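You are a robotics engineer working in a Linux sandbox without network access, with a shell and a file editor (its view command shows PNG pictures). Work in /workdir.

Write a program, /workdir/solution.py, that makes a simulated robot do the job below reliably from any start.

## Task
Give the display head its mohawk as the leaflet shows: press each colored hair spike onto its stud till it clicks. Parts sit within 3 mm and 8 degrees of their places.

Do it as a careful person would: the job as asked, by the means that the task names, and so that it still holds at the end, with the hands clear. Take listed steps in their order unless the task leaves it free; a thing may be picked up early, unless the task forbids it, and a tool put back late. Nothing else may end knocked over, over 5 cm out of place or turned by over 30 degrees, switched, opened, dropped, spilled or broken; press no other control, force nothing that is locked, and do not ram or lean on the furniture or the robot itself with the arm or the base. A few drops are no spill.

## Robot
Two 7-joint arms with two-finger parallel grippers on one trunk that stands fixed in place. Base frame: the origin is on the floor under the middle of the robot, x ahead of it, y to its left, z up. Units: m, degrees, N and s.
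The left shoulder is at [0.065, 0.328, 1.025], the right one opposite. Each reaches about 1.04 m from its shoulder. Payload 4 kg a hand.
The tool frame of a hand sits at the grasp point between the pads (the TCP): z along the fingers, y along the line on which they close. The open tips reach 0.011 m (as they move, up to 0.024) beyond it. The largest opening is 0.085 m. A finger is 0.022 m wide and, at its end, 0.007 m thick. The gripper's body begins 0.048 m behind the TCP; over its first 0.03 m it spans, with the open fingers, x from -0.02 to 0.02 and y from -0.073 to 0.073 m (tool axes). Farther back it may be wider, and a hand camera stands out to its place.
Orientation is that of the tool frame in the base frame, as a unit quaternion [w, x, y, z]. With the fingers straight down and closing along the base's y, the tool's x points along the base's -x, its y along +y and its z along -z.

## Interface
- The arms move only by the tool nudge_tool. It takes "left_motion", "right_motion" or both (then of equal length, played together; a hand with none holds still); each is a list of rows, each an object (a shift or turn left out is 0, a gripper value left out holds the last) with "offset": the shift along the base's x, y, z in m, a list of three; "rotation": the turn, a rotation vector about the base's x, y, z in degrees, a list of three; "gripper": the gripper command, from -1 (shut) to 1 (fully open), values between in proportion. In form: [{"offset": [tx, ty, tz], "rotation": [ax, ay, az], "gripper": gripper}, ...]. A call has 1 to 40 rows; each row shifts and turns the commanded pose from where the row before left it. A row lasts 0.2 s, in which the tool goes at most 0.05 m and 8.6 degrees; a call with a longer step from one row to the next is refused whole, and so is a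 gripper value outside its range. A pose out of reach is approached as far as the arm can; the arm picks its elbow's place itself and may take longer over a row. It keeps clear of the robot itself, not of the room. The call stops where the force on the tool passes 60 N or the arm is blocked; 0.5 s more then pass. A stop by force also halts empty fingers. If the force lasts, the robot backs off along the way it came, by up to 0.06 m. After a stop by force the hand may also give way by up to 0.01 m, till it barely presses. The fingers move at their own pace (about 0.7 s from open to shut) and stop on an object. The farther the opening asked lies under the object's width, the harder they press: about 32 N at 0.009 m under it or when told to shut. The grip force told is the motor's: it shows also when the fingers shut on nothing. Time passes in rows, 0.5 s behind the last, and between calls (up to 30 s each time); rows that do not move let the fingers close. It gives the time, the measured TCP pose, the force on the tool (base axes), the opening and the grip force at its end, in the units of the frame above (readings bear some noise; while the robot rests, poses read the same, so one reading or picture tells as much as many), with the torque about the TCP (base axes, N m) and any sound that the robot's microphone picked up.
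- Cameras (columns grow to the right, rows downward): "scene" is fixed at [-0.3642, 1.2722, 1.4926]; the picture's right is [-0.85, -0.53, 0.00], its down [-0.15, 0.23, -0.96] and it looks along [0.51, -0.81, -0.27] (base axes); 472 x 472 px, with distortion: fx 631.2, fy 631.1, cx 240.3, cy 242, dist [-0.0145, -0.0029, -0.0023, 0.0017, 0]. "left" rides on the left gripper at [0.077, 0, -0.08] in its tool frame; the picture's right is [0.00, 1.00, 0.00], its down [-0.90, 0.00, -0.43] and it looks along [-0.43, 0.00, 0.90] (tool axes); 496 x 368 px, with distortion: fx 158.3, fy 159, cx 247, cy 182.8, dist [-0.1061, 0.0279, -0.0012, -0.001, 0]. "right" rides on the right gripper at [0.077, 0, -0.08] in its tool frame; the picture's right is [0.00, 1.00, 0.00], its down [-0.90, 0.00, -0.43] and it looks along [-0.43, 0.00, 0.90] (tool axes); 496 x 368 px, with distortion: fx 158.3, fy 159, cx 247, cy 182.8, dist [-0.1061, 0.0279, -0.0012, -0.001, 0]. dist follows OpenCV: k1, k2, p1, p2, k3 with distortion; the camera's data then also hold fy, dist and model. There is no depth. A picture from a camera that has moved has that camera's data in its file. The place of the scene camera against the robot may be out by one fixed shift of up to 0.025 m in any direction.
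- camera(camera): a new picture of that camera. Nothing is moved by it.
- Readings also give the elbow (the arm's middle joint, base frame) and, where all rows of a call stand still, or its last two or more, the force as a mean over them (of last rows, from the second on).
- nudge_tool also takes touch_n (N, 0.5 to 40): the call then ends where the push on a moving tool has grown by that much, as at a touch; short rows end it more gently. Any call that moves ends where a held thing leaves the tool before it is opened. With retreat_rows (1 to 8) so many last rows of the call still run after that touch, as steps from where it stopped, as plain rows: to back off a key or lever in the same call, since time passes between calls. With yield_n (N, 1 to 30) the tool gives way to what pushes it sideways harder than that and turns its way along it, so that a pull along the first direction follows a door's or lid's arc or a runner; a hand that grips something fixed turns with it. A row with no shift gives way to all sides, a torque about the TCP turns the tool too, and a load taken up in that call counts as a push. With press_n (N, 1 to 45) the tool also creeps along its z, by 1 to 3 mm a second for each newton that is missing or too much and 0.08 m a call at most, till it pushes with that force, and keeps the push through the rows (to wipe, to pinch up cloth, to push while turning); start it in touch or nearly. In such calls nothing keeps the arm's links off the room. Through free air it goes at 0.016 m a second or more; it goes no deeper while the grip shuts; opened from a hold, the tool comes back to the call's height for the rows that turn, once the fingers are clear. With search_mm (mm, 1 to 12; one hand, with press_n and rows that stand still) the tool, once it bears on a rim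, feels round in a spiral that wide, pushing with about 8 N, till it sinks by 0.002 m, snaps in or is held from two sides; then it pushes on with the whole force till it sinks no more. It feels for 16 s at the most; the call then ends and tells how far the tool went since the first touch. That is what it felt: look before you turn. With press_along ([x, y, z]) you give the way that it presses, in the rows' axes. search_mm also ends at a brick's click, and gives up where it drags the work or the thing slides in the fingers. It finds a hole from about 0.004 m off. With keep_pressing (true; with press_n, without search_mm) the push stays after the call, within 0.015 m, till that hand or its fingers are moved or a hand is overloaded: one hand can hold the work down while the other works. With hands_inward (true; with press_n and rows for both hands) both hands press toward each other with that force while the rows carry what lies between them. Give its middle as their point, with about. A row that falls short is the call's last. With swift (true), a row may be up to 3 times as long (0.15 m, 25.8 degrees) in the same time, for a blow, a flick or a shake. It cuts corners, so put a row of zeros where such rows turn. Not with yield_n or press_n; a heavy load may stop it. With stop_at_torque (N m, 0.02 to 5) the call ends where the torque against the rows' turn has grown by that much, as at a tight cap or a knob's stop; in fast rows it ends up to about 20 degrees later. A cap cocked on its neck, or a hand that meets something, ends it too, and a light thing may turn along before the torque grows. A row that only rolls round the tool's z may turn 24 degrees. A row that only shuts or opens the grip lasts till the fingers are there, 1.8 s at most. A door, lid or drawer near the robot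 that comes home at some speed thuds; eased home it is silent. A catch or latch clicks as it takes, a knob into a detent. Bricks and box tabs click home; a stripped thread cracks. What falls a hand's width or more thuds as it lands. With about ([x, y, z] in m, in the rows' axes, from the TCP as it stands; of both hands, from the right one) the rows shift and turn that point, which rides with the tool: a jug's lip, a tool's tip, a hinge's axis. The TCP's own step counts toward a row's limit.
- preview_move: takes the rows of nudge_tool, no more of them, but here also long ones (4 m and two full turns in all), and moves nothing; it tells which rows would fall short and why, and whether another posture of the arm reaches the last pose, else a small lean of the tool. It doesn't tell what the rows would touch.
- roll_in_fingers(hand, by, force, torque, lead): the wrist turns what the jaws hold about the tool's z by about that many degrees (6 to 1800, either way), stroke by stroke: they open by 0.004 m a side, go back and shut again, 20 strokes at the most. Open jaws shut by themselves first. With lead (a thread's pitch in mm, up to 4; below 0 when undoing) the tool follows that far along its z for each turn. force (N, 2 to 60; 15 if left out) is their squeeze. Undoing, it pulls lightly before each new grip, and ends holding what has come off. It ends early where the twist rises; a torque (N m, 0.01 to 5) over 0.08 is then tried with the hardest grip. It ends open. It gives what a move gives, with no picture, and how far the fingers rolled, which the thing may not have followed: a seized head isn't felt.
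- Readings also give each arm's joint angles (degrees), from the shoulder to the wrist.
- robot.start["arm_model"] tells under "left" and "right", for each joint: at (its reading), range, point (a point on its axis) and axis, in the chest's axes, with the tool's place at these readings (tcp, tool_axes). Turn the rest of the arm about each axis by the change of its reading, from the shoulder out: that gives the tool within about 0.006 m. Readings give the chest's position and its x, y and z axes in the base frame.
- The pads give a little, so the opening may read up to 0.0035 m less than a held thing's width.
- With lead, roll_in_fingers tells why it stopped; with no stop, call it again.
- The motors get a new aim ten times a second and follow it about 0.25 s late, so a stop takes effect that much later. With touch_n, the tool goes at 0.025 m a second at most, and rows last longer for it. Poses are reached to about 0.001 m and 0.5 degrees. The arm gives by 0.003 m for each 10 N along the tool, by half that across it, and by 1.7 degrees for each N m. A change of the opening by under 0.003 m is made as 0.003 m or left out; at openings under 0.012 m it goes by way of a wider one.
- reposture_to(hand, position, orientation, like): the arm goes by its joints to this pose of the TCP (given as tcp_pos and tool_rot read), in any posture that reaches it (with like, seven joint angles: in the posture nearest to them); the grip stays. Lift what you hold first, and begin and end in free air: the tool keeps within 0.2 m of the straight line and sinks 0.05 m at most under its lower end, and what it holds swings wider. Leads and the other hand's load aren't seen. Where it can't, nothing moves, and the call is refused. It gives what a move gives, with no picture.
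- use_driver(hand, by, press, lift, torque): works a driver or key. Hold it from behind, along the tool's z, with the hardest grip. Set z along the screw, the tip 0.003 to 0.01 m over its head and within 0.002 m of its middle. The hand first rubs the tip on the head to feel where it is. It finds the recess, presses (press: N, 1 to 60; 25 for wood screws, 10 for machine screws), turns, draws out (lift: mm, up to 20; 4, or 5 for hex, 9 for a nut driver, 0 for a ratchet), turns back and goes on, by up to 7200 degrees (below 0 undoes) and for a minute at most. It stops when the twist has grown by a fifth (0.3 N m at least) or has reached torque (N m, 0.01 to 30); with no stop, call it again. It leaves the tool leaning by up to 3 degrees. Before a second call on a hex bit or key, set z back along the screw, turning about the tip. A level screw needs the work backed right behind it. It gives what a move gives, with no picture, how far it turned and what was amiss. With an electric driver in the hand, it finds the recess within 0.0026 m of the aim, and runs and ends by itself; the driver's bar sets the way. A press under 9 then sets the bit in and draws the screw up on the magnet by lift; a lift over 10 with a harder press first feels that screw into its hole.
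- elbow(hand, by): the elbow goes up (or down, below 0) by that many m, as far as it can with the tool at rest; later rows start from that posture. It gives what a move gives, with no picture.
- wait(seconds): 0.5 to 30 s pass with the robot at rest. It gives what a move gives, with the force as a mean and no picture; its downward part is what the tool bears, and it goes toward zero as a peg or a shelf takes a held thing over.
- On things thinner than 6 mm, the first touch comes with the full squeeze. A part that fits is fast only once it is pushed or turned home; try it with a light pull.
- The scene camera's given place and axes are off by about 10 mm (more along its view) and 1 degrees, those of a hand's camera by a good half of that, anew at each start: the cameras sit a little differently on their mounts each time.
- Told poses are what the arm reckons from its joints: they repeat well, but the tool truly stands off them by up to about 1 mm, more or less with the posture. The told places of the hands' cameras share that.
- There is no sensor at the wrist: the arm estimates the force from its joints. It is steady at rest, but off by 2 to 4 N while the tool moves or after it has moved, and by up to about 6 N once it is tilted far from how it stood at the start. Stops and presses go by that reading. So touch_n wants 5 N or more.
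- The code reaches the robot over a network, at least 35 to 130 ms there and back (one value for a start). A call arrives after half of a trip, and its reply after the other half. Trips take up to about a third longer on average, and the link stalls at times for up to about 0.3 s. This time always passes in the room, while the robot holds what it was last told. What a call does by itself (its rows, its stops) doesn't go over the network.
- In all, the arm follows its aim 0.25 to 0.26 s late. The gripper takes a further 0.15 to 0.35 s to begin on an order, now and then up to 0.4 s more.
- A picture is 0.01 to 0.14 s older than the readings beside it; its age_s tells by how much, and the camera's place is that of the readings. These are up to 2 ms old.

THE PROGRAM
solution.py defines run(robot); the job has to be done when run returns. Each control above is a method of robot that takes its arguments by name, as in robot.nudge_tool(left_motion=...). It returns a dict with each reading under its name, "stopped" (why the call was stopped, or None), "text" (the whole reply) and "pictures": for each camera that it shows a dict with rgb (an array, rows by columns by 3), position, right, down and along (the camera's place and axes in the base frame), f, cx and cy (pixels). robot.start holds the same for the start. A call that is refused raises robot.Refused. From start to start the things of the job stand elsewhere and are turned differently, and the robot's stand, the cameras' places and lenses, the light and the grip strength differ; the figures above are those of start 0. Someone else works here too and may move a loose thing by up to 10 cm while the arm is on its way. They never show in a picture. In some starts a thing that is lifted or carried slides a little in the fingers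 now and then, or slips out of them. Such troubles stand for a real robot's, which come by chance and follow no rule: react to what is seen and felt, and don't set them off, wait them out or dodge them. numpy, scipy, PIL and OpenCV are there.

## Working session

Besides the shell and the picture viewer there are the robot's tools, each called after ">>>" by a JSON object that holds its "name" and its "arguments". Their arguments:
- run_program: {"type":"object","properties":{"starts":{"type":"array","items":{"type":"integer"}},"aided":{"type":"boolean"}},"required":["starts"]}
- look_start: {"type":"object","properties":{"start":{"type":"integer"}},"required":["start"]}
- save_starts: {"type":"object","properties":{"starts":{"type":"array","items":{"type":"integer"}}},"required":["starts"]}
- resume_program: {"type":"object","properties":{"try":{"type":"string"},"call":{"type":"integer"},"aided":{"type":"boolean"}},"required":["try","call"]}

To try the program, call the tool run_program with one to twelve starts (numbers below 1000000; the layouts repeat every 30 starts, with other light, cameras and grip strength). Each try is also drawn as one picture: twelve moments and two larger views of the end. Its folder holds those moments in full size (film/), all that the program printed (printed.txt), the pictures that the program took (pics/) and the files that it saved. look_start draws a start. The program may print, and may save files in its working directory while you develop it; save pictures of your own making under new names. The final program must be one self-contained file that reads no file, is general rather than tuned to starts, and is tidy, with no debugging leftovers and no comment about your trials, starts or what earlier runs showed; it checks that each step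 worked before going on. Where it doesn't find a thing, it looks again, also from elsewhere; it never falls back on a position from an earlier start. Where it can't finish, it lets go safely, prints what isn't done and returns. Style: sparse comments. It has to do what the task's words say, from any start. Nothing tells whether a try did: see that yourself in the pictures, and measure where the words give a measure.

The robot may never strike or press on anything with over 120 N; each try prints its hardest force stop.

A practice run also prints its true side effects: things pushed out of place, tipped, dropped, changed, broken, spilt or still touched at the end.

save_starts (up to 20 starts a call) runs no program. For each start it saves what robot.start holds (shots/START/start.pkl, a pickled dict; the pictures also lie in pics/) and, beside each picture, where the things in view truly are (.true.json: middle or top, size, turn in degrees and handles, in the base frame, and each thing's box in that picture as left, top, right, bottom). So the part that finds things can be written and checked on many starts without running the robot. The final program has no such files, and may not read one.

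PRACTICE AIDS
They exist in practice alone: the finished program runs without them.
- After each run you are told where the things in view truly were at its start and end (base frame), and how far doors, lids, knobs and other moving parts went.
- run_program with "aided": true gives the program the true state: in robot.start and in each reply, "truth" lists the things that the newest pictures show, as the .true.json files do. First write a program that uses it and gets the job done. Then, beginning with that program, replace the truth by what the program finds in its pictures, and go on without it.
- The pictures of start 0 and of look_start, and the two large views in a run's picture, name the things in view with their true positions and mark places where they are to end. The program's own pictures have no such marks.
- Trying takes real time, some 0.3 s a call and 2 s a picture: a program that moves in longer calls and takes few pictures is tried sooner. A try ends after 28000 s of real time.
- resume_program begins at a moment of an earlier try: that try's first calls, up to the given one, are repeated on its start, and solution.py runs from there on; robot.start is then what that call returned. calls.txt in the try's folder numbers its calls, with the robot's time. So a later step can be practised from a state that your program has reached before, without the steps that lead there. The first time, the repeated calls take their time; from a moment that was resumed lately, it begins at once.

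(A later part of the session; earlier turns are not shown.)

View /workdir/tmp/a.png

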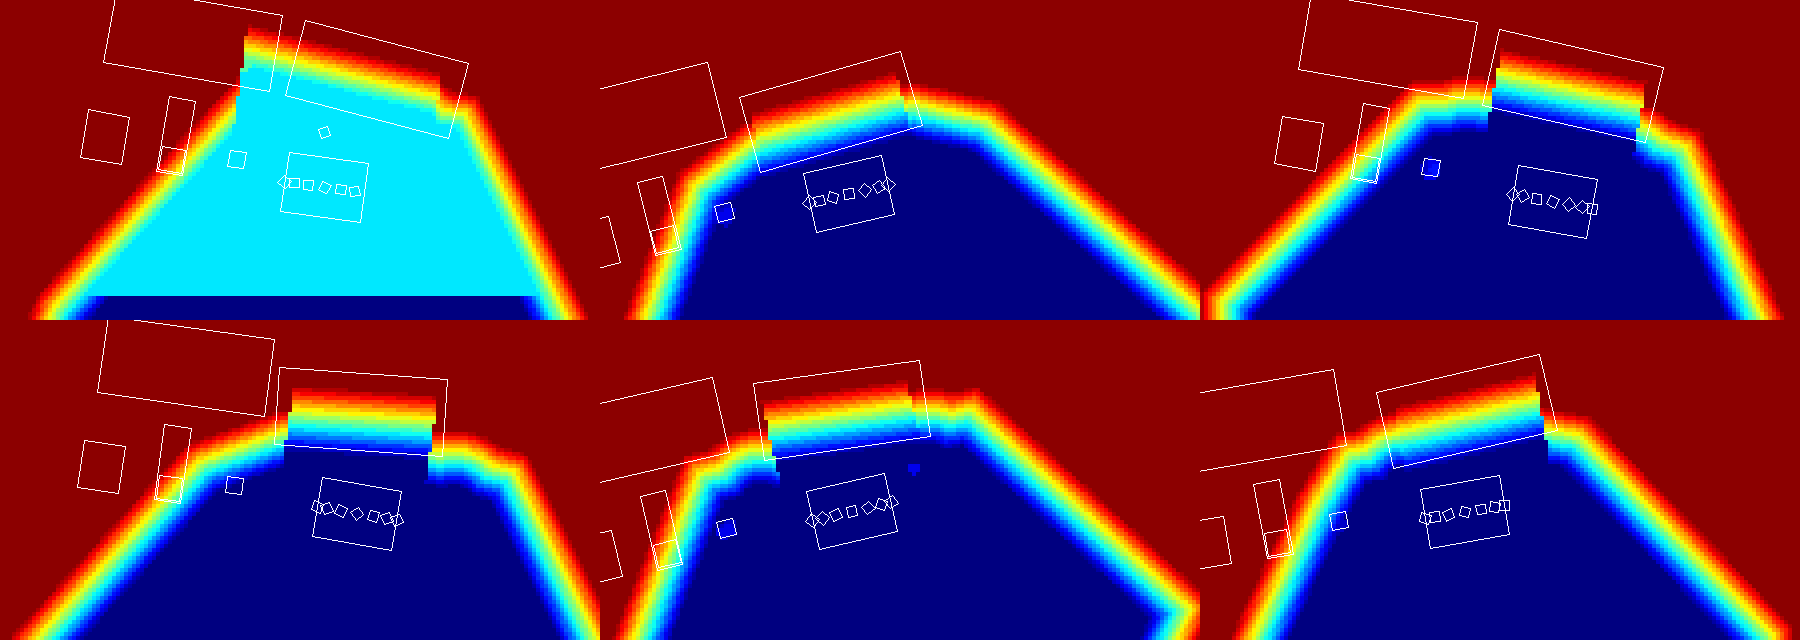

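```bash
cd /workdir && wc -l parts/* && cat parts/0_top* parts/1_arm* parts/2_world*
```

```text
   71 parts/0_top.py
   92 parts/1_arm.py
  175 parts/2_world.py
  279 parts/3_plan.py
  127 parts/4_bot.py
  129 parts/5_eye.py
  217 parts/6_find.py
  137 parts/7_eyes.py
  238 parts/8_job.py
 1465 total
"""Press the seven hair spikes onto the display head's studs, in the steps of the leaflet."""
import collections
import functools
import itertools

import cv2
import numpy as np
from scipy import ndimage, optimize
from scipy.sparse import csgraph
from scipy.spatial import ConvexHull, distance
from scipy.spatial.transform import Rotation as Rot

UP = np.array([0.0, 0.0, 1.0])
SIDE = {"left": 1, "right": -1}
OTHER = {"left": "right", "right": "left"}
CAMERA = np.array([0.077, 0.0, -0.08])
NOTHING = np.zeros((0, 4))

# The leaflet: the colours from brow to nape, and its two steps with spikes.
COLOURS = ("purple", "green", "red", "yellow", "blue", "pink", "orange")
STEPS = (COLOURS[:3], COLOURS[3:])
LENGTH = dict(zip(COLOURS, (0.070, 0.082, 0.092, 0.096, 0.092, 0.082, 0.070)))
COLLAR = 0.010
HUE = dict(zip(COLOURS, (268, 124, 358, 50, 223, 331, 23)))
SATURATION = dict(zip(COLOURS, (0.68, 0.64, 0.80, 0.86, 0.76, 0.60, 0.85)))

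# The head's frame: origin under its middle, x away from the colour key, y to the brow.
TABLE = 0.74
PLINTH = np.array([0.075, 0.100, 0.0163])
SKULL = np.array([0.074, 0.090, 0.090])
SKULL_Z = 0.1283
SEAT_RADIUS = 0.0945
STUD_PITCH = np.radians(17)
KEY_BASE, KEY_TIP, KEY_PITCH = -0.0712, -0.0482, 0.016


def unit(v):
    v = np.asarray(v, float)
    return v / np.maximum(np.linalg.norm(v, axis=-1, keepdims=True), 1e-12)


def norm(v):
    return np.linalg.norm(v, axis=-1)


def spike_radius(colour, height):
    part = (np.asarray(height) - COLLAR) / (LENGTH[colour] - COLLAR)
    return np.interp(part, [0, 0.12, 0.25, 0.37, 0.49, 0.61, 0.73, 0.85, 1],
                     [0.0116, 0.0117, 0.0114, 0.0108, 0.0099, 0.0085, 0.0066, 0.0044, 0.0015])


def tool_frame(axis, back, lean):
    """The tool leaning from axis towards back by lean degrees, closing across both, camera on top."""
    back = unit(back - axis * np.sum(back * axis, -1, keepdims=True))
    c, s = np.cos(np.radians(lean))[..., None], np.sin(np.radians(lean))[..., None]
    x, z = s * axis - c * back, -c * axis - s * back
    return np.stack([x, np.cross(z, x), z], -1)


def grip_pose(grasp, foot, axis, back):
    """A grasp is the tool's lean, the height at which it crosses the spike, and the TCP's way to there."""
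    lean, height, ahead = np.transpose(grasp)
    R = tool_frame(axis, back, lean)
    return foot + height[..., None] * axis - ahead[..., None] * R[..., 2], R


def held_pose(grasp):
    """Foot and axis of a spike in the tool frame."""
    lean, height, ahead = np.transpose(grasp)
    axis = np.stack([np.sin(np.radians(lean)), 0 * lean, -np.cos(np.radians(lean))], -1)
    return ahead[..., None] * UP - height[..., None] * axis, axis


def turn(axis, angle):
    cross = np.cross(np.eye(3), axis)
    angle = np.asarray(angle)[..., None, None]
    return np.eye(3) + np.sin(angle) * cross + (1 - np.cos(angle)) * (cross @ cross)


def dislike(gap, scale):
    return np.where(gap > 0, np.exp(-np.abs(gap) / scale), np.inf)


def zyz(R, sign):
    return np.stack([np.arctan2(sign * R[:, 1, 2], sign * R[:, 0, 2]),
                     sign * np.arccos(np.clip(R[:, 2, 2], -1, 1)),
                     np.arctan2(sign * R[:, 2, 1], -sign * R[:, 2, 0])], 1)


class Arm:
    """Kinematics of one arm, for many postures at once."""

    def __init__(self, start, hand):
        model = start["arm_model"][hand]
        chest, origin = np.array(start["chest axes"]).T, np.array(start["chest position"])
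        self.limits = np.radians(model["range"])
        self.points = np.array(model["point"]) @ chest.T + origin
        self.axes = unit(np.array(model["axis"]) @ chest.T)
        self.tcp = chest @ model["tcp"] + origin
        self.rot = Rot.from_matrix(chest @ np.array(model["tool_axes"]).T).as_matrix()
        upright = self.forward(-np.radians(model["at"])[None])
        self.tcp, self.rot, self.points, self.axes = (a[0] for a in upright)
        z = self.points[:, 2]
        self.shoulder = np.r_[self.points[0, :2], z[1]]
        self.upper, self.fore, self.hand = z[3] - z[1], z[5] - z[3], self.tcp[2] - z[5]
        self.signs = np.sign(self.axes.sum(1))

    def forward(self, q):
        R, t = np.tile(np.eye(3), (len(q), 1, 1)), np.zeros((len(q), 3))
        points, axes = [], []
        for point, axis, angle in zip(self.points, self.axes, q.T):
            points.append(R @ point + t)
            axes.append(R @ axis)
            R = R @ turn(axis, angle)
            t = points[-1] - R @ point
        return R @ self.tcp + t, R @ self.rot, np.stack(points, 1), np.stack(axes, 1)

    def track(self, q, p, R, steps=3):
        """The postures next to q that reach the poses, and how far they miss."""
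        for step in range(steps + 1):
            p0, R0, points, axes = self.forward(q)
            miss = np.c_[p - p0, Rot.from_matrix(R @ R0.transpose(0, 2, 1)).as_rotvec()]
            if step < steps:
                J = np.concatenate([np.cross(axes, p0[:, None] - points), axes], 2)
                gain = np.linalg.solve(J.transpose(0, 2, 1) @ J + 1e-5 * np.eye(6), miss[..., None])
                q = q + np.clip((J @ gain)[..., 0], -0.3, 0.3)
        return q, norm(miss)

    def inverse(self, p, R, swivel, wrist):
        """Postures with the elbow swung from straight up by swivel and the wrist bent to one side."""
        line = p - self.hand * R[:, :, 2] - self.shoulder
        d = norm(line)
        n = unit(line)
        above = unit(UP - n * n[:, 2:])
        out = np.cos(swivel)[:, None] * above + np.sin(swivel)[:, None] * np.cross(n, above)
        cos = np.clip((d * d + self.upper ** 2 - self.fore ** 2) / (2 * d * self.upper), -1, 1)
        upper = cos[:, None] * n + np.sqrt(1 - cos * cos)[:, None] * out
        hinge = np.cross(out, n)
        bend = np.arccos(np.clip((d * d - self.upper ** 2 - self.fore ** 2) / (2 * self.upper * self.fore), -1, 1))
        frame = np.stack([np.cross(hinge, upper), hinge, upper], 2)
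        rest = (frame @ turn([0, 1, 0], bend)).transpose(0, 2, 1) @ R @ self.rot.T
        shoulder = np.where(upper[:, 0] > -0.5 * np.abs(upper[:, 1]), 1, -1)
        q = np.c_[zyz(frame, shoulder), bend, zyz(rest, wrist)] * self.signs
        return self.track(q, p, R)

    def postures(self, p, R):
        """Many postures for each pose: which pose, the joint angles and how awkward they are."""
        stretch = norm(p - self.hand * R[:, :, 2] - self.shoulder) / (self.upper + self.fore)
        which, swivel, wrist = (a.ravel() for a in np.meshgrid(
            np.flatnonzero((stretch > 0.3) & (stretch < 1)), np.radians(np.arange(-75, 76, 25)), [1, -1]))
        q, miss = self.inverse(p[which], R[which], swivel, wrist)
        cost = 0.2 * swivel ** 2 + self.strain(q)
        good = (miss < 1e-3) & np.isfinite(cost)
        return which[good], q[good], cost[good]

    def margin(self, q):
        return np.minimum(q - self.limits[:, 0], self.limits[:, 1] - q).min(1)

    def strain(self, q):
        straight = np.exp(-np.abs(q[:, 3]) / 0.3) * 2 + np.exp(-np.abs(q[:, 5]) / 0.25) * 0.5
        return straight + dislike(self.margin(q) - 0.06, 0.15)


def hand_balls(opening):
    """The gripper, its camera and the wrist as balls (x, y, z, radius) in the tool frame."""
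    y = 500 * opening
    tip = np.sqrt(57.5 ** 2 - (y - 5.5) ** 2) - 33
    half = [(x, y + 3.5, tip - z, 4.5) for x in (-7.5, 0, 7.5) for z in (3.5, 11, 18, 26, 34)]
    half += [(x, y + 9, tip - z, 4.5) for x in (-3, 3) for z in (10, 17, 24, 31)]
    half += [(-7, y + 7, tip - 43, 10), (7, y + 7, tip - 43, 10), (0, y + 20, tip - 46, 12)]
    for t in (0.25, 0.5, 0.75):
        half += [(x, y + 7 + t * (6 - y), tip - 44 - t * (33 + tip), 11) for x in (-11, 11)]
    for t in (0.1, 0.4, 0.7, 1):
        half.append((0, y + 26 + t * (32 - 0.9 * y), tip - 50 - 42 * t, 13))
    half += [(0, 16, -70, 25), (0, 38, -82, 17), (-42, 8, -97, 23), (-42, 8, -115, 23), (52, 28, -152, 29)]
    middle = [(0, 0, z, r) for z, r in ((-105, 45), (-135, 45), (-170, 46), (-205, 46), (-240, 48),
                                        (-275, 54), (-310, 62))]
    middle += [(83, 0, -100, 29), (52, 0, -112, 19), (52, 0, -152, 29)]
    return np.array(half + [(x, -y, z, r) for x, y, z, r in half] + middle) / 1000


def spike_balls(colour, foot, axis):
    heights = np.linspace(0.008, LENGTH[colour] - 0.002, 9)
    return np.c_[foot + heights[:, None] * axis, spike_radius(colour, heights) + 0.001]


def carry(balls, p, R):
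    return p[:, None] + balls[:, :3] @ R.transpose(0, 2, 1)


def link_balls(points):
    """Forearm and upper arm, from the joints' points."""
    t = np.array([0.25, 0.5, 0.75, 1.0])[:, None]
    wrist, elbow, shoulder = points[:, 5:6], points[:, 3:4], points[:, 1:2]
    return np.concatenate([wrist + t * (elbow - wrist), elbow + t[:2] * (shoulder - elbow)], 1), np.full(6, 0.06)


def box_distance(X, middle, half):
    d = np.abs(X - middle) - half
    return norm(np.maximum(d, 0)) + np.minimum(d.max(-1), 0)


def spike_distance(X, colour, foot, axis):
    height = (X - foot) @ axis
    inside = np.clip(height, 0, LENGTH[colour])
    aside = norm(X - foot - height[..., None] * axis) - spike_radius(colour, inside)
    return np.where(height == inside, aside, np.hypot(np.maximum(aside, 0), height - inside))


def trunk_distance(X):
    mirrored = np.stack([X[..., 0], np.abs(X[..., 1]), X[..., 2]], -1)
    return np.min([box_distance(X, [-0.07, 0, 1.1], [0.04, 0.04, 0.5]),
                   box_distance(X, [-0.02, 0, 1.51], [0.08, 0.12, 0.08]),
                   box_distance(X, [0.05, 0, 0.70], [0.14, 0.49, 0.06]),
                   box_distance(mirrored, [0.06, 0.33, 0.85], [0.03, 0.03, 0.12]) - 0.03], 0)


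class Head:
    def __init__(self, pose):
        self.pose = np.array(pose, float)
        self.origin, self.rot = self.pose[:3], turn(UP, self.pose[3])

    def place(self, X):
        return self.origin + np.asarray(X) @ self.rot.T

    def local(self, X):
        return (X - self.origin) @ self.rot

    def seat(self, colour):
        angle = (3 - COLOURS.index(colour)) * STUD_PITCH
        axis = self.rot @ [0, np.sin(angle), np.cos(angle)]
        return self.origin + SKULL_Z * UP + SEAT_RADIUS * axis, axis

    def corners(self):
        return self.place([PLINTH * (x, y, 0) for x in (1, -1) for y in (1, -1)])

    def apart(self, other):
        return max(norm(self.seat(colour)[0] - other.seat(colour)[0]) for colour in COLOURS)

    def balls(self):
        angles = np.radians(np.arange(0, 360, 45))
        skull = [(0, 0.017 * np.cos(a), SKULL_Z + 0.017 * np.sin(a), 0.077) for a in angles]
        balls = np.array(skull + [(0, y, 0.03, 0.04) for y in (-0.006, 0.006)])
        return np.c_[self.place(balls[:, :3]), balls[:, 3]]

    def distance(self, X):
        X = self.local(X)
        size = SKULL + 0.004
        d = X - SKULL_Z * UP
        r = np.maximum(norm(d / size), 1e-6)
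        skull = r * (r - 1) / np.maximum(norm(d / size ** 2), 1e-6)
        return np.minimum(skull, box_distance(X, PLINTH[2] / 2 * UP, PLINTH * [1, 1, 0.5]))


class Clutter:
    """Distance to whatever else may stand on the table, from a map of heights."""
    CORNER, CELL, SHAPE = np.array([0.2, -0.9, TABLE]), 0.01, (110, 180, 60)

    def __init__(self, heights):
        filled = np.arange(self.SHAPE[2]) * self.CELL < heights[..., None]
        filled[-1, :, 0] = True
        self.field = (ndimage.distance_transform_edt(~filled) - ndimage.distance_transform_edt(filled)) * self.CELL

    @classmethod
    def cells(cls):
        return cls.CORNER + np.stack([*np.indices(cls.SHAPE[:2]), np.zeros(cls.SHAPE[:2])], -1) * cls.CELL

    def distance(self, X):
        index = np.moveaxis((X - self.CORNER) / self.CELL, -1, 0)
        return ndimage.map_coordinates(self.field, index, order=1, mode="nearest") - self.CELL / 2


def outside(points, X):
    """How far X lies outside the points' convex outline on the table."""
    sides = ConvexHull(points[:, :2]).equations
    return (X[..., :2] @ sides[:, :2].T + sides[:, 2]).max(-1)


class World:
    """What is known of the table. Until the head is found, all over it is taken as filled."""

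    def __init__(self):
        self.head = None
        self.lost, self.loose, self.placed = set(COLOURS), {}, set()
        self.workspace = self.sights = np.zeros((0, 3))
        self.clutter = Clutter(np.where(Clutter.cells()[..., 0] > 0.4, 0.27, 0))

    def spikes(self):
        return {**self.loose, **{colour: self.head.seat(colour) for colour in self.placed}}

    def balls(self, without=None):
        return np.concatenate([NOTHING] + [spike_balls(colour, *pose) for colour, pose in self.spikes().items()
                                           if colour != without])

    def fixed_distance(self, X):
        d = np.minimum(X[..., 2] - TABLE, self.clutter.distance(X))
        return np.minimum(d, self.head.distance(X)) if self.head else d

    def distance(self, X):
        return np.min([self.fixed_distance(X)] + [spike_distance(X, colour, *pose)
                                                  for colour, pose in self.spikes().items()], 0)

    def lose(self, colour):
        self.lost.add(colour)
        self.loose.pop(colour, None)
        self.placed.discard(colour)
        self.fence()

    def leaflet(self, cells):
        """The heights of the leaflet leaning behind the head, as far as it is sighted, and the other sights."""
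        X, cells = self.head.local(self.sights), self.head.local(cells)
        behind = (X[:, 0] > 0.04) & (np.abs(X[:, 1]) < 0.25)
        trios = X[behind][np.random.default_rng(0).integers(behind.sum(), size=(100, 3))] if behind.sum() > 50 else []
        terms = np.c_[X[:, :2], np.ones(len(X))]
        planes = [np.linalg.lstsq(np.c_[trio[:, :2], np.ones(3)], trio[:, 2], None)[0] for trio in trios]
        on = max((behind & (np.abs(terms @ plane - X[:, 2]) < 0.008) for plane in planes), key=sum, default=behind)
        if on.sum() <= 50:
            return np.inf, self.sights
        plane = np.linalg.lstsq(terms[on], X[on, 2], None)[0]
        sighted = (cells[..., 1] > X[on, 1].min()) & (cells[..., 1] < X[on, 1].max()) & (cells[..., 0] > 0)
        apart = ~behind | (np.abs(terms @ plane - X[:, 2]) > 0.03)
        return np.where(sighted, cells[..., :2] @ plane[:2] + plane[2] + 0.008, np.inf), self.sights[apart]

    def fence(self):
        """Take the room as filled at the sighted things, beyond the job's parts, and wherever a lost spike may be."""
        cells = Clutter.cells()
        margins = np.array([(x, side * y, 0) for x, y in ((0.025, 0.09), (-0.5, 0.45)) for side in (1, -1)])
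        parts = np.r_[self.workspace, self.head.corners()]
        beyond = outside((parts[:, None] + margins @ self.head.rot.T).reshape(-1, 3), cells)
        for colour, pose in self.loose.items():
            beyond = np.minimum(beyond, spike_distance(cells, colour, *pose) - 0.04)
        leaflet, sights = self.leaflet(cells)
        heights = np.where(np.isfinite(leaflet), leaflet, 2 * beyond)
        heights = np.clip(heights, 0.1 * bool(self.lost) * (cells[..., 0] > 0.4), 0.28)
        for point in sights:
            near = norm(cells[..., :2] - point[:2]) < 0.015
            heights[near] = np.maximum(heights[near], point[2] - TABLE)
        self.clutter = Clutter(heights)
```

```bash
cd /workdir && cat parts/3_plan* parts/4_bot*
```

```text
def grasp_set(leans, heights, aheads):
    return np.array(list(itertools.product(leans, heights, aheads)))


PRESSING = grasp_set((25, 35, 45, 55, 65), (0.030, 0.038, 0.046), [0.012])
STANDING = grasp_set((-35, -20, 0, 15, 30, 45, 60, 72), (0.032, 0.048), [0.016])
LYING = grasp_set((58, 66, 74, 80, 94, 110, 125), (0.026, 0.036), (0.020, 0.0225))
HOVER, GAP, RETREAT, SPRING = 0.11, 0.015, 0.085, 0.035

Way = collections.namedtuple("Way", "hand grasp back q opening lift place")


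def upright(axis):
    return axis[2] > 0.9


def fit_for_pressing(grasp):
    return ((grasp > [18, 0.02, 0.002]) & (grasp < [70, 0.054, 0.018])).all()


def grasp_cost(grasps):
    lean, height, ahead = grasps.T
    return np.minimum(((lean - 42) / 25) ** 2 * 0.5, 1.5) + np.abs(height - 0.03) * 30 + (ahead > 0.021)


def standoff(head, axis):
    return 0.04 * axis - 0.06 * head.rot[:, 0]


class Ways:
    """Every grasp, side and posture in which a hand can visit a spike's place on the table, or its seat.

    In a tight place the hand opens less and comes along its fingers.
    """

    def __init__(self, planner, hand, colour, grasps, place=None, tight=False):
        world, arm = planner.world, planner.arms[hand]
        self.hand, self.grasps, self.place = hand, grasps, place
        foot, axis = place or world.head.seat(colour)
        first = UP if abs(axis[2]) < 0.5 else world.head.rot[:, 0]
        backs = turn(axis, np.radians(np.arange(0, 360, 10))) @ first
        grasp, back = np.indices((len(grasps), len(backs))).reshape(2, -1)
        p, R = grip_pose(grasps[grasp], foot, axis, backs[back])
        lift = HOVER * unit(0.3 * UP - tight * R[:, :, 2])
        if place:
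            path = np.array([p + part * lift for part in (1, 0.7, 0.45, 0.2, 0)])
            stops, self.opening, self.scale = path[::2], 0.031 if tight else 0.040, 0.008
        else:
            entry, over, out = p + standoff(world.head, axis), p + GAP * axis, p - RETREAT * R[:, :, 2]
            path = [entry, (entry + 2 * over) / 3, over, p, 0.8 * p + 0.2 * out, (p + out) / 2, out]
            stops, self.opening, self.scale = [entry, over, p - SPRING * axis, out], 0.028, 0.003
        balls = hand_balls(self.opening)
        radius = np.tile(balls[:, 3] + (balls[:, 2] < -0.03) * (0.002 if tight else 0.008), len(path))
        X = np.concatenate([carry(balls, stop, R) for stop in path], 1)
        room = dislike((world.fixed_distance(X) - radius).min(1), self.scale) + tight
        palm = balls[balls[:, 2] < -0.045]
        room += dislike(np.array([(spike_distance(palm[:, :3], colour, *held_pose(g)) - palm[:, 3]).min() - 0.004
                                  for g in grasps]), 0.003)[grasp]
        if place:
            spike = spike_balls(colour, foot, axis)
            rising = spike[:, None, None, :3] + np.linspace(0.2, 1, 5)[:, None, None] * lift
            room += dislike((world.head.distance(rising) - spike[:, 3, None, None]).min((0, 1)) + 0.003, 0.003)
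        free = np.flatnonzero(np.isfinite(room))
        others = [other for other in COLOURS if other != colour]
        self.loose_gaps, self.seat_gaps = (
            {other: (spike_distance(X[free], other, *poses[other]) - radius).min(1) for other in others if other in poses}
            for poses in (world.loose, {other: world.head.seat(other) for other in others}))
        self.pose, self.q, cost = arm.postures(stops[0][free], R[free])
        which, q = free[self.pose], self.q
        for stop in stops:
            last, (q, miss) = q, arm.track(q, stop[which], R[which])
            cost += 0.4 * arm.strain(q) + 0.3 * norm(q - last) ** 2 + np.where(miss < 2e-3, 0, np.inf)
            cost += 0.5 * dislike(planner.link_gap(hand, q) - 0.015, 0.02)
        self.grasp, self.back, self.lift = grasp[which], backs[back[which]], lift[which]
        self.base = cost + room[which]
        for failed in planner.failures[colour]:
            if failed.hand == hand and bool(failed.place) == bool(place):
                self.base += 2 * (self.back @ failed.back > 0.9)

    def cost(self, placed):
        gaps = [gap for other, gap in self.seat_gaps.items() if other in placed]
        gaps += [gap for other, gap in self.loose_gaps.items() if other not in placed]
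        return self.base + sum(2 * dislike(gap[self.pose], self.scale) for gap in gaps)

    def least(self, placed):
        least = np.full(len(self.grasps), np.inf)
        np.minimum.at(least, self.grasp, self.cost(placed))
        return least

    def way(self, i):
        return Way(self.hand, self.grasps[self.grasp[i]], self.back[i], self.q[i], self.opening, self.lift[i], self.place)


def carry_cost(a, b):
    """Between postures, with a load; it is not carried through the straight wrist gladly."""
    return 0.15 * norm(a - b) + 1.5 * (a[..., 5] * b[..., 5] < 0.02)


class Planner:
    def __init__(self, start, world):
        self.world = world
        self.arms = {hand: Arm(start, hand) for hand in SIDE}
        self.parked, self.failures = {}, {colour: [] for colour in COLOURS}
        self.random = np.random.default_rng(0)
        for hand, side in SIDE.items():
            _, q, cost = self.arms[hand].postures(np.array([[0.40, 0.56 * side, 1.12]]), tool_frame(UP, [-1, 0, 0], 0)[None])
            self.parked[hand] = q[cost.argmin()]

    def arm_balls(self, hand, q):
        p, R, points, _ = self.arms[hand].forward(q[None])
        balls = hand_balls(0.085)
        balls = balls[balls[:, 3] > 0.012]
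        links, radius = link_balls(points)
        return np.r_[carry(balls, p, R)[0], links[0], points[0, 1:2]], np.r_[balls[:, 3] + 0.02, radius, 0.13]

    def link_gap(self, hand, q):
        X, radius = link_balls(self.arms[hand].forward(q)[2])
        return (np.minimum(self.world.distance(X), trunk_distance(X)) - radius).min(1)

    def gap(self, hand, q, balls, other):
        """The least distance of arm, hand and load to the things, the trunk and the other arm."""
        p, R, points, _ = self.arms[hand].forward(q)
        links, link_radius = link_balls(points)
        X, radius = np.concatenate([carry(balls, p, R), links], 1), np.r_[balls[:, 3], link_radius]
        gap = np.minimum(self.world.distance(X), trunk_distance(X) - 0.02) - radius
        big = radius > 0.012
        centres, sizes = self.arm_balls(OTHER[hand], other)
        to_other = norm(X[:, big, None] - centres) - radius[big, None] - sizes - 0.02
        to_shoulder = norm(X[:, :len(balls)] - self.arms[hand].shoulder) - balls[:, 3] - 0.09
        return np.min([gap.min(1), to_other.min((1, 2)), to_shoulder.min(1)], 0)

    def route(self, hand, start, goal, balls, other, loaded):
        """Postures, a short hop apart, that lead clear of everything from start to goal."""
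        arm, random = self.arms[hand], self.random
        nodes = np.array([start, goal])
        gaps, line = self.gap(hand, nodes, balls, other), arm.forward(nodes)[0]
        need = min(0.02, gaps.min() - 0.004)

        @functools.cache
        def free(i, j):
            between = np.linspace(nodes[i], nodes[j], 4 + int(hop[i, j] / 0.04 + way[i, j] / 0.012))
            return hop[i, j] < 0.9 and self.gap(hand, between, balls, other).min() > need

        for spread in (0.15, 0.3, 0.5, 0.7, 1.0):
            t, wild = random.uniform(size=(400, 1)), spread * random.uniform(size=(400, 1))
            q = start + t * (goal - start) + wild * random.normal(size=(400, 7))
            p = line[0] + t * (line[1] - line[0]) + 0.25 * wild * random.normal(size=(400, 3))
            p[:, 2] += random.uniform(0, 0.12 + 0.2 * spread, 400)
            q[80:] = arm.track(q, p, arm.forward(q)[1], 5)[0][80:]
            q = q[arm.margin(q) > 0.05]
            if loaded and start[5] * goal[5] > 0 and spread < 0.7:
                q = q[q[:, 5] * np.sign(goal[5]) > 0.25]
            gap = self.gap(hand, q, balls, other)
            nodes, gaps = np.r_[nodes, q[gap > need]], np.r_[gaps, gap[gap > need]]
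            p = arm.forward(nodes)[0]
            hop, way = distance.cdist(nodes, nodes, "chebyshev"), distance.cdist(p, p)
            daring = np.maximum(way + 0.05 * hop - 1.5 * (gaps[:, None] + gaps), 0)
            cost = (0.1 + distance.cdist(nodes, nodes) + 8 * way + 30 * daring) * (hop < 0.9)
            for _ in range(60):
                before = csgraph.dijkstra(cost, indices=1, return_predecessors=True)[1]
                if before[0] < 0:
                    break
                path = [0]
                while path[-1] != 1:
                    path.append(before[path[-1]])
                blocked = [(i, j) for i, j in zip(path, path[1:]) if not free(i, j)]
                if not blocked:
                    short = [0]
                    while short[-1] != 1:
                        rest = path[path.index(short[-1]) + 1:]
                        short.append(next(j for j in rest[::-1] if j == rest[0] or (
                            way[short[-1], j] < 0.25 and free(short[-1], j))))
                    return nodes[short[1:]]
                for i, j in blocked:
                    cost[i, j] = cost[j, i] = 0
        return None

    def viewpoint(self, hand, target, view, balls, now):
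        """A free posture in which the hand's camera sees the target, above the fingers, from about there."""
        azimuth, elevation, reach, roll = view
        jitter = self.random.normal(size=(60, 4)) * np.linspace(0, 1, 60)[:, None]
        a, e, r = np.radians([azimuth * SIDE[hand], elevation, roll * SIDE[hand]] + jitter[:, :3] * [25, 15, 35]).T
        a -= self.world.head.pose[3] if self.world.head else 0
        along = np.c_[np.cos(a) * np.cos(e), -np.sin(a) * np.cos(e), -np.sin(e)]
        eye = target - along * (reach * np.exp(0.2 * jitter[:, 3:]))
        right = unit(np.cross(along, UP))
        R = np.stack([-np.cross(along, right), right, along], 2) @ turn(UP, r) @ turn([0, 1, 0], np.radians(10))
        which, q, cost = self.arms[hand].postures(eye - R @ CAMERA, R)
        cost += 0.6 * norm(jitter[which]) ** 2 + 0.5 * carry_cost(q, now)
        q, cost = q[cost.argsort()[:200]], np.sort(cost)[:200]
        cost += dislike(self.gap(hand, q, balls, self.parked[OTHER[hand]]) - 0.025, 0.02)
        return q[cost.argmin()] if np.isfinite(cost).any() else None

    def best_pick(self, pairs, now):
        """Of pairs of ways to take a spike and to put it, the cheapest way to take it that has a sequel."""
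        best = np.inf, None
        for pick, drop in pairs:
            take = pick.cost(self.world.placed) + grasp_cost(pick.grasps)[pick.grasp] + 0.03 * norm(pick.q - now[pick.hand])
            put = drop.cost(self.world.placed)
            for grasp in range(len(pick.grasps)):
                i, j = (np.flatnonzero(np.isfinite(cost) & (ways.grasp == grasp)) for ways, cost in ((pick, take), (drop, put)))
                cost = take[i, None] + put[j] + carry_cost(pick.q[i, None], drop.q[j])
                if cost.size and cost.min() < best[0]:
                    best = cost.min(), pick.way(i[cost.min(1).argmin()])
        return best[1]

    def best_drop(self, choices, now):
        costs = [ways.cost(self.world.placed) + carry_cost(now, ways.q) for ways in choices]
        found = [(cost.min(), i) for i, cost in enumerate(costs) if np.isfinite(cost).any()]
        return choices[min(found)[1]].way(costs[min(found)[1]].argmin()) if found else None

    def free_places(self, colour, standing):
        """Roomy places, within the part of the table that the job's parts have stood on."""
        world = self.world
        cells = Clutter.cells()[::2, ::2].reshape(-1, 3)
        cells = cells[outside(np.r_[world.workspace, world.head.corners()], cells) < 0.015]
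        axes = [UP] if standing else [world.head.rot @ unit([0, side, -0.07]) for side in (1, -1)]
        places = []
        for axis in axes:
            feet = cells if standing else cells + 0.0104 * UP - 0.035 * axis
            X = feet[:, None] + spike_balls(colour, np.zeros(3), axis)[:, :3]
            room = np.min([world.head.distance(X), world.clutter.distance(X)]
                          + [spike_distance(X, other, *pose) for other, pose in world.spikes().items()], 0).min(1)
            for _ in range(6 // len(axes)):
                best = room.argmax()
                places += [(feet[best], axis)] * bool(room[best] > 0.03)
                room[norm(feet - feet[best]) < 0.07] = 0
        return places

    def relay(self, colour, now):
        """A way to take a spike that cannot go onto the head as it is, and to set it down better."""
        place = self.world.loose[colour]
        grasps = STANDING if upright(place[1]) else LYING
        picks = [Ways(self, hand, colour, grasps, place, tight) for hand in SIDE for tight in (False, True)]
        picks = [pick for pick in picks if np.isfinite(pick.cost(self.world.placed)).any()]
        for standing in (True, upright(place[1])):
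            drops = [Ways(self, hand, colour, grasps, spot) for hand in {pick.hand for pick in picks}
                     for spot in self.free_places(colour, standing)]
            way = self.best_pick([(pick, drop) for pick in picks for drop in drops if pick.hand == drop.hand], now)
            if way:
                return way
        return None

    def next_pick(self, todo, now):
        """Which spike of this step to take next, so that the others can still follow, and how."""
        world = self.world
        seats = {(colour, hand): Ways(self, hand, colour, PRESSING) for colour in todo for hand in SIDE}
        direct = {colour: [(Ways(self, hand, colour, PRESSING, world.loose[colour], tight), seats[colour, hand])
                           for hand in SIDE for tight in (False, True) if upright(world.loose[colour][1])]
                  for colour in todo}

        @functools.cache
        def price(colour, placed):
            costs = [pick.least(placed) + seat.least(placed) + grasp_cost(PRESSING) for pick, seat in direct[colour]]
            return np.min(costs + [np.minimum(seats[colour, hand].least(placed) + 10, 100) for hand in SIDE])

        def total(order):
            return sum(price(colour, frozenset(world.placed.union(order[:i]))) for i, colour in enumerate(order))

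        order = min(itertools.permutations(todo), key=total)
        print('   order', order, [round(float(price(c, frozenset(world.placed.union(order[:i])))), 2) for i, c in enumerate(order)])  # DEV
        for colour in order:
            way = self.best_pick(direct[colour], now) or self.relay(colour, now)
            if way:
                return colour, way
        return None, None

    def seat_way(self, hand, colour, grasp, now):
        return self.best_drop([Ways(self, hand, colour, grasp[None])], now) if fit_for_pressing(grasp) else None

    def rest_way(self, hand, colour, grasp, now):
        for standing in (True, False):
            way = self.best_drop([Ways(self, hand, colour, grasp[None], spot)
                                  for spot in self.free_places(colour, standing)], now)
            if way:
                return way
        return None


class Setback(Exception):
    """Something is not as planned: look again and plan anew."""


# The spike in a hand: the grasp as planned, and foot and axis as seen in the tool frame.
Load = collections.namedtuple("Load", "hand colour grasp foot axis")


class Bot:
    def __init__(self, robot, planner):
        self.robot, self.planner, self.state = robot, planner, robot.start
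        self.aim = {hand: self.pose(hand)[0] for hand in SIDE}
        self.load, self.snapped = None, False
        self.way_out = []

    def q(self, hand):
        return np.radians(self.state[hand + "_joint angles"])

    def pose(self, hand):
        rot = Rot.from_quat(np.roll(self.state[hand + "_tool_rot"], -1))
        return np.array(self.state[hand + "_tcp_pos"]), rot.as_matrix()

    def width(self, hand):
        return min(self.state[hand + "_grip_width"], 0.085)

    def force(self, hand):
        return np.array(self.state.get(hand + "_mean force", self.state[hand + "_ft_force"]))

    def holding(self, hand):
        return 0.014 < self.width(hand) < 0.026

    def load_balls(self, hand):
        load = self.load
        return spike_balls(load.colour, load.foot, load.axis) if load and load.hand == hand else NOTHING

    def balls(self, hand):
        return np.r_[hand_balls(self.width(hand)), self.load_balls(hand)]

    def placing(self, foot, axis, back):
        """The tool's pose that brings the held spike to this foot and axis."""
        R = tool_frame(axis, back, self.load.grasp[0])
        R = Rot.from_rotvec(np.cross(R @ self.load.axis, axis)).as_matrix() @ R
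        return foot - R @ self.load.foot, R

    def note(self, reply, hand, aim=None):
        self.state, load = reply, self.load
        self.snapped |= "snap" in reply["text"]
        self.aim[hand] = self.pose(hand)[0] if aim is None or reply["stopped"] else aim
        if load and (not self.holding(load.hand) or "left the tool" in reply["text"]):
            self.load = None
            self.planner.world.lose(load.colour)
            raise Setback(f"the {load.colour} spike slipped out")
        return reply["stopped"]

    def wait(self, hand, seconds):
        self.note(self.robot.wait(seconds=seconds), hand, self.aim[hand])

    def rows(self, hand, rows, aim, **options):
        return self.note(self.robot.nudge_tool(**{hand + "_motion": rows}, **options), hand, aim)

    def grip(self, hand, opening):
        self.rows(hand, [{"gripper": opening / 0.0425 - 1}], self.aim[hand])

    def shift(self, hand, offset, step=0.02, rotation=np.zeros(3), rest=1, **options):
        n = int(np.clip(np.ceil(max(norm(offset) / step, norm(rotation) / 6)), 1, 40 - rest))
        row = {"offset": (offset / n).tolist(), "rotation": (rotation / n).tolist()}
        return self.rows(hand, [row] * n + [{}] * rest, self.aim[hand] + offset, **options)

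    def glide(self, hand, p, R, step=0.02, **options):
        p0, R0 = self.pose(hand)
        return self.shift(hand, p - p0, step, Rot.from_matrix(R @ R0.T).as_rotvec(degrees=True), **options)

    def approach(self, hand, p, R, within=0.002):
        for _ in range(4):
            if norm(self.pose(hand)[0] - p) < within:
                return
            if self.glide(hand, p, R, 0.005, touch_n=10):
                raise Setback(f"the {hand} hand touched something")
        if norm(self.pose(hand)[0] - p) > 0.002:
            raise Setback(f"the {hand} hand falls short")

    def relax(self, hand):
        self.shift(hand, self.pose(hand)[0] - self.aim[hand], 0.008, rest=2)

    def release(self, hand, opening):
        self.relax(hand)
        self.load = None
        self.grip(hand, opening)

    def back_out(self):
        while self.way_out:
            self.glide(*self.way_out[-1], 0.014)
            self.way_out.pop()

    def reposture(self, hand, q):
        p, R = (a[0] for a in self.planner.arms[hand].forward(q[None])[:2])
        try:
            reply = self.robot.reposture_to(hand=hand, position=p.tolist(), like=np.degrees(q).tolist(),
                                            orientation=np.roll(Rot.from_matrix(R).as_quat(), 1).tolist())
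        except self.robot.Refused:
            print('   REFUSED', np.degrees(self.q(hand)).round(), np.degrees(q).round())  # DEV
            return False
        if self.note(reply, hand):
            raise Setback(reply["stopped"])
        return True

    def travel(self, hand, goal):
        """Along a free route by the joints or, from where that is refused, by the tool's poses."""
        start = self.q(hand)
        if np.abs(goal - start).max() < 0.03:
            return
        route = self.planner.route(hand, start, goal, self.balls(hand), self.q(OTHER[hand]), bool(self.load))
        if route is None:
            raise Setback(f"no free way for the {hand} arm")
        by_joints = True
        for last, q in itertools.pairwise([start, *route]):
            by_joints = by_joints and self.reposture(hand, q)
            if not by_joints:
                for p, R in zip(*self.planner.arms[hand].forward(np.linspace(last, q, 5)[1:])[:2]):
                    if self.glide(hand, p, R, rest=0):
                        raise Setback(self.state["stopped"])

    def park(self, hand):
        if norm(self.pose(hand)[0] - self.planner.arms[hand].forward(self.planner.parked[hand][None])[0][0]) > 0.02:
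            self.travel(hand, self.planner.parked[hand])
```

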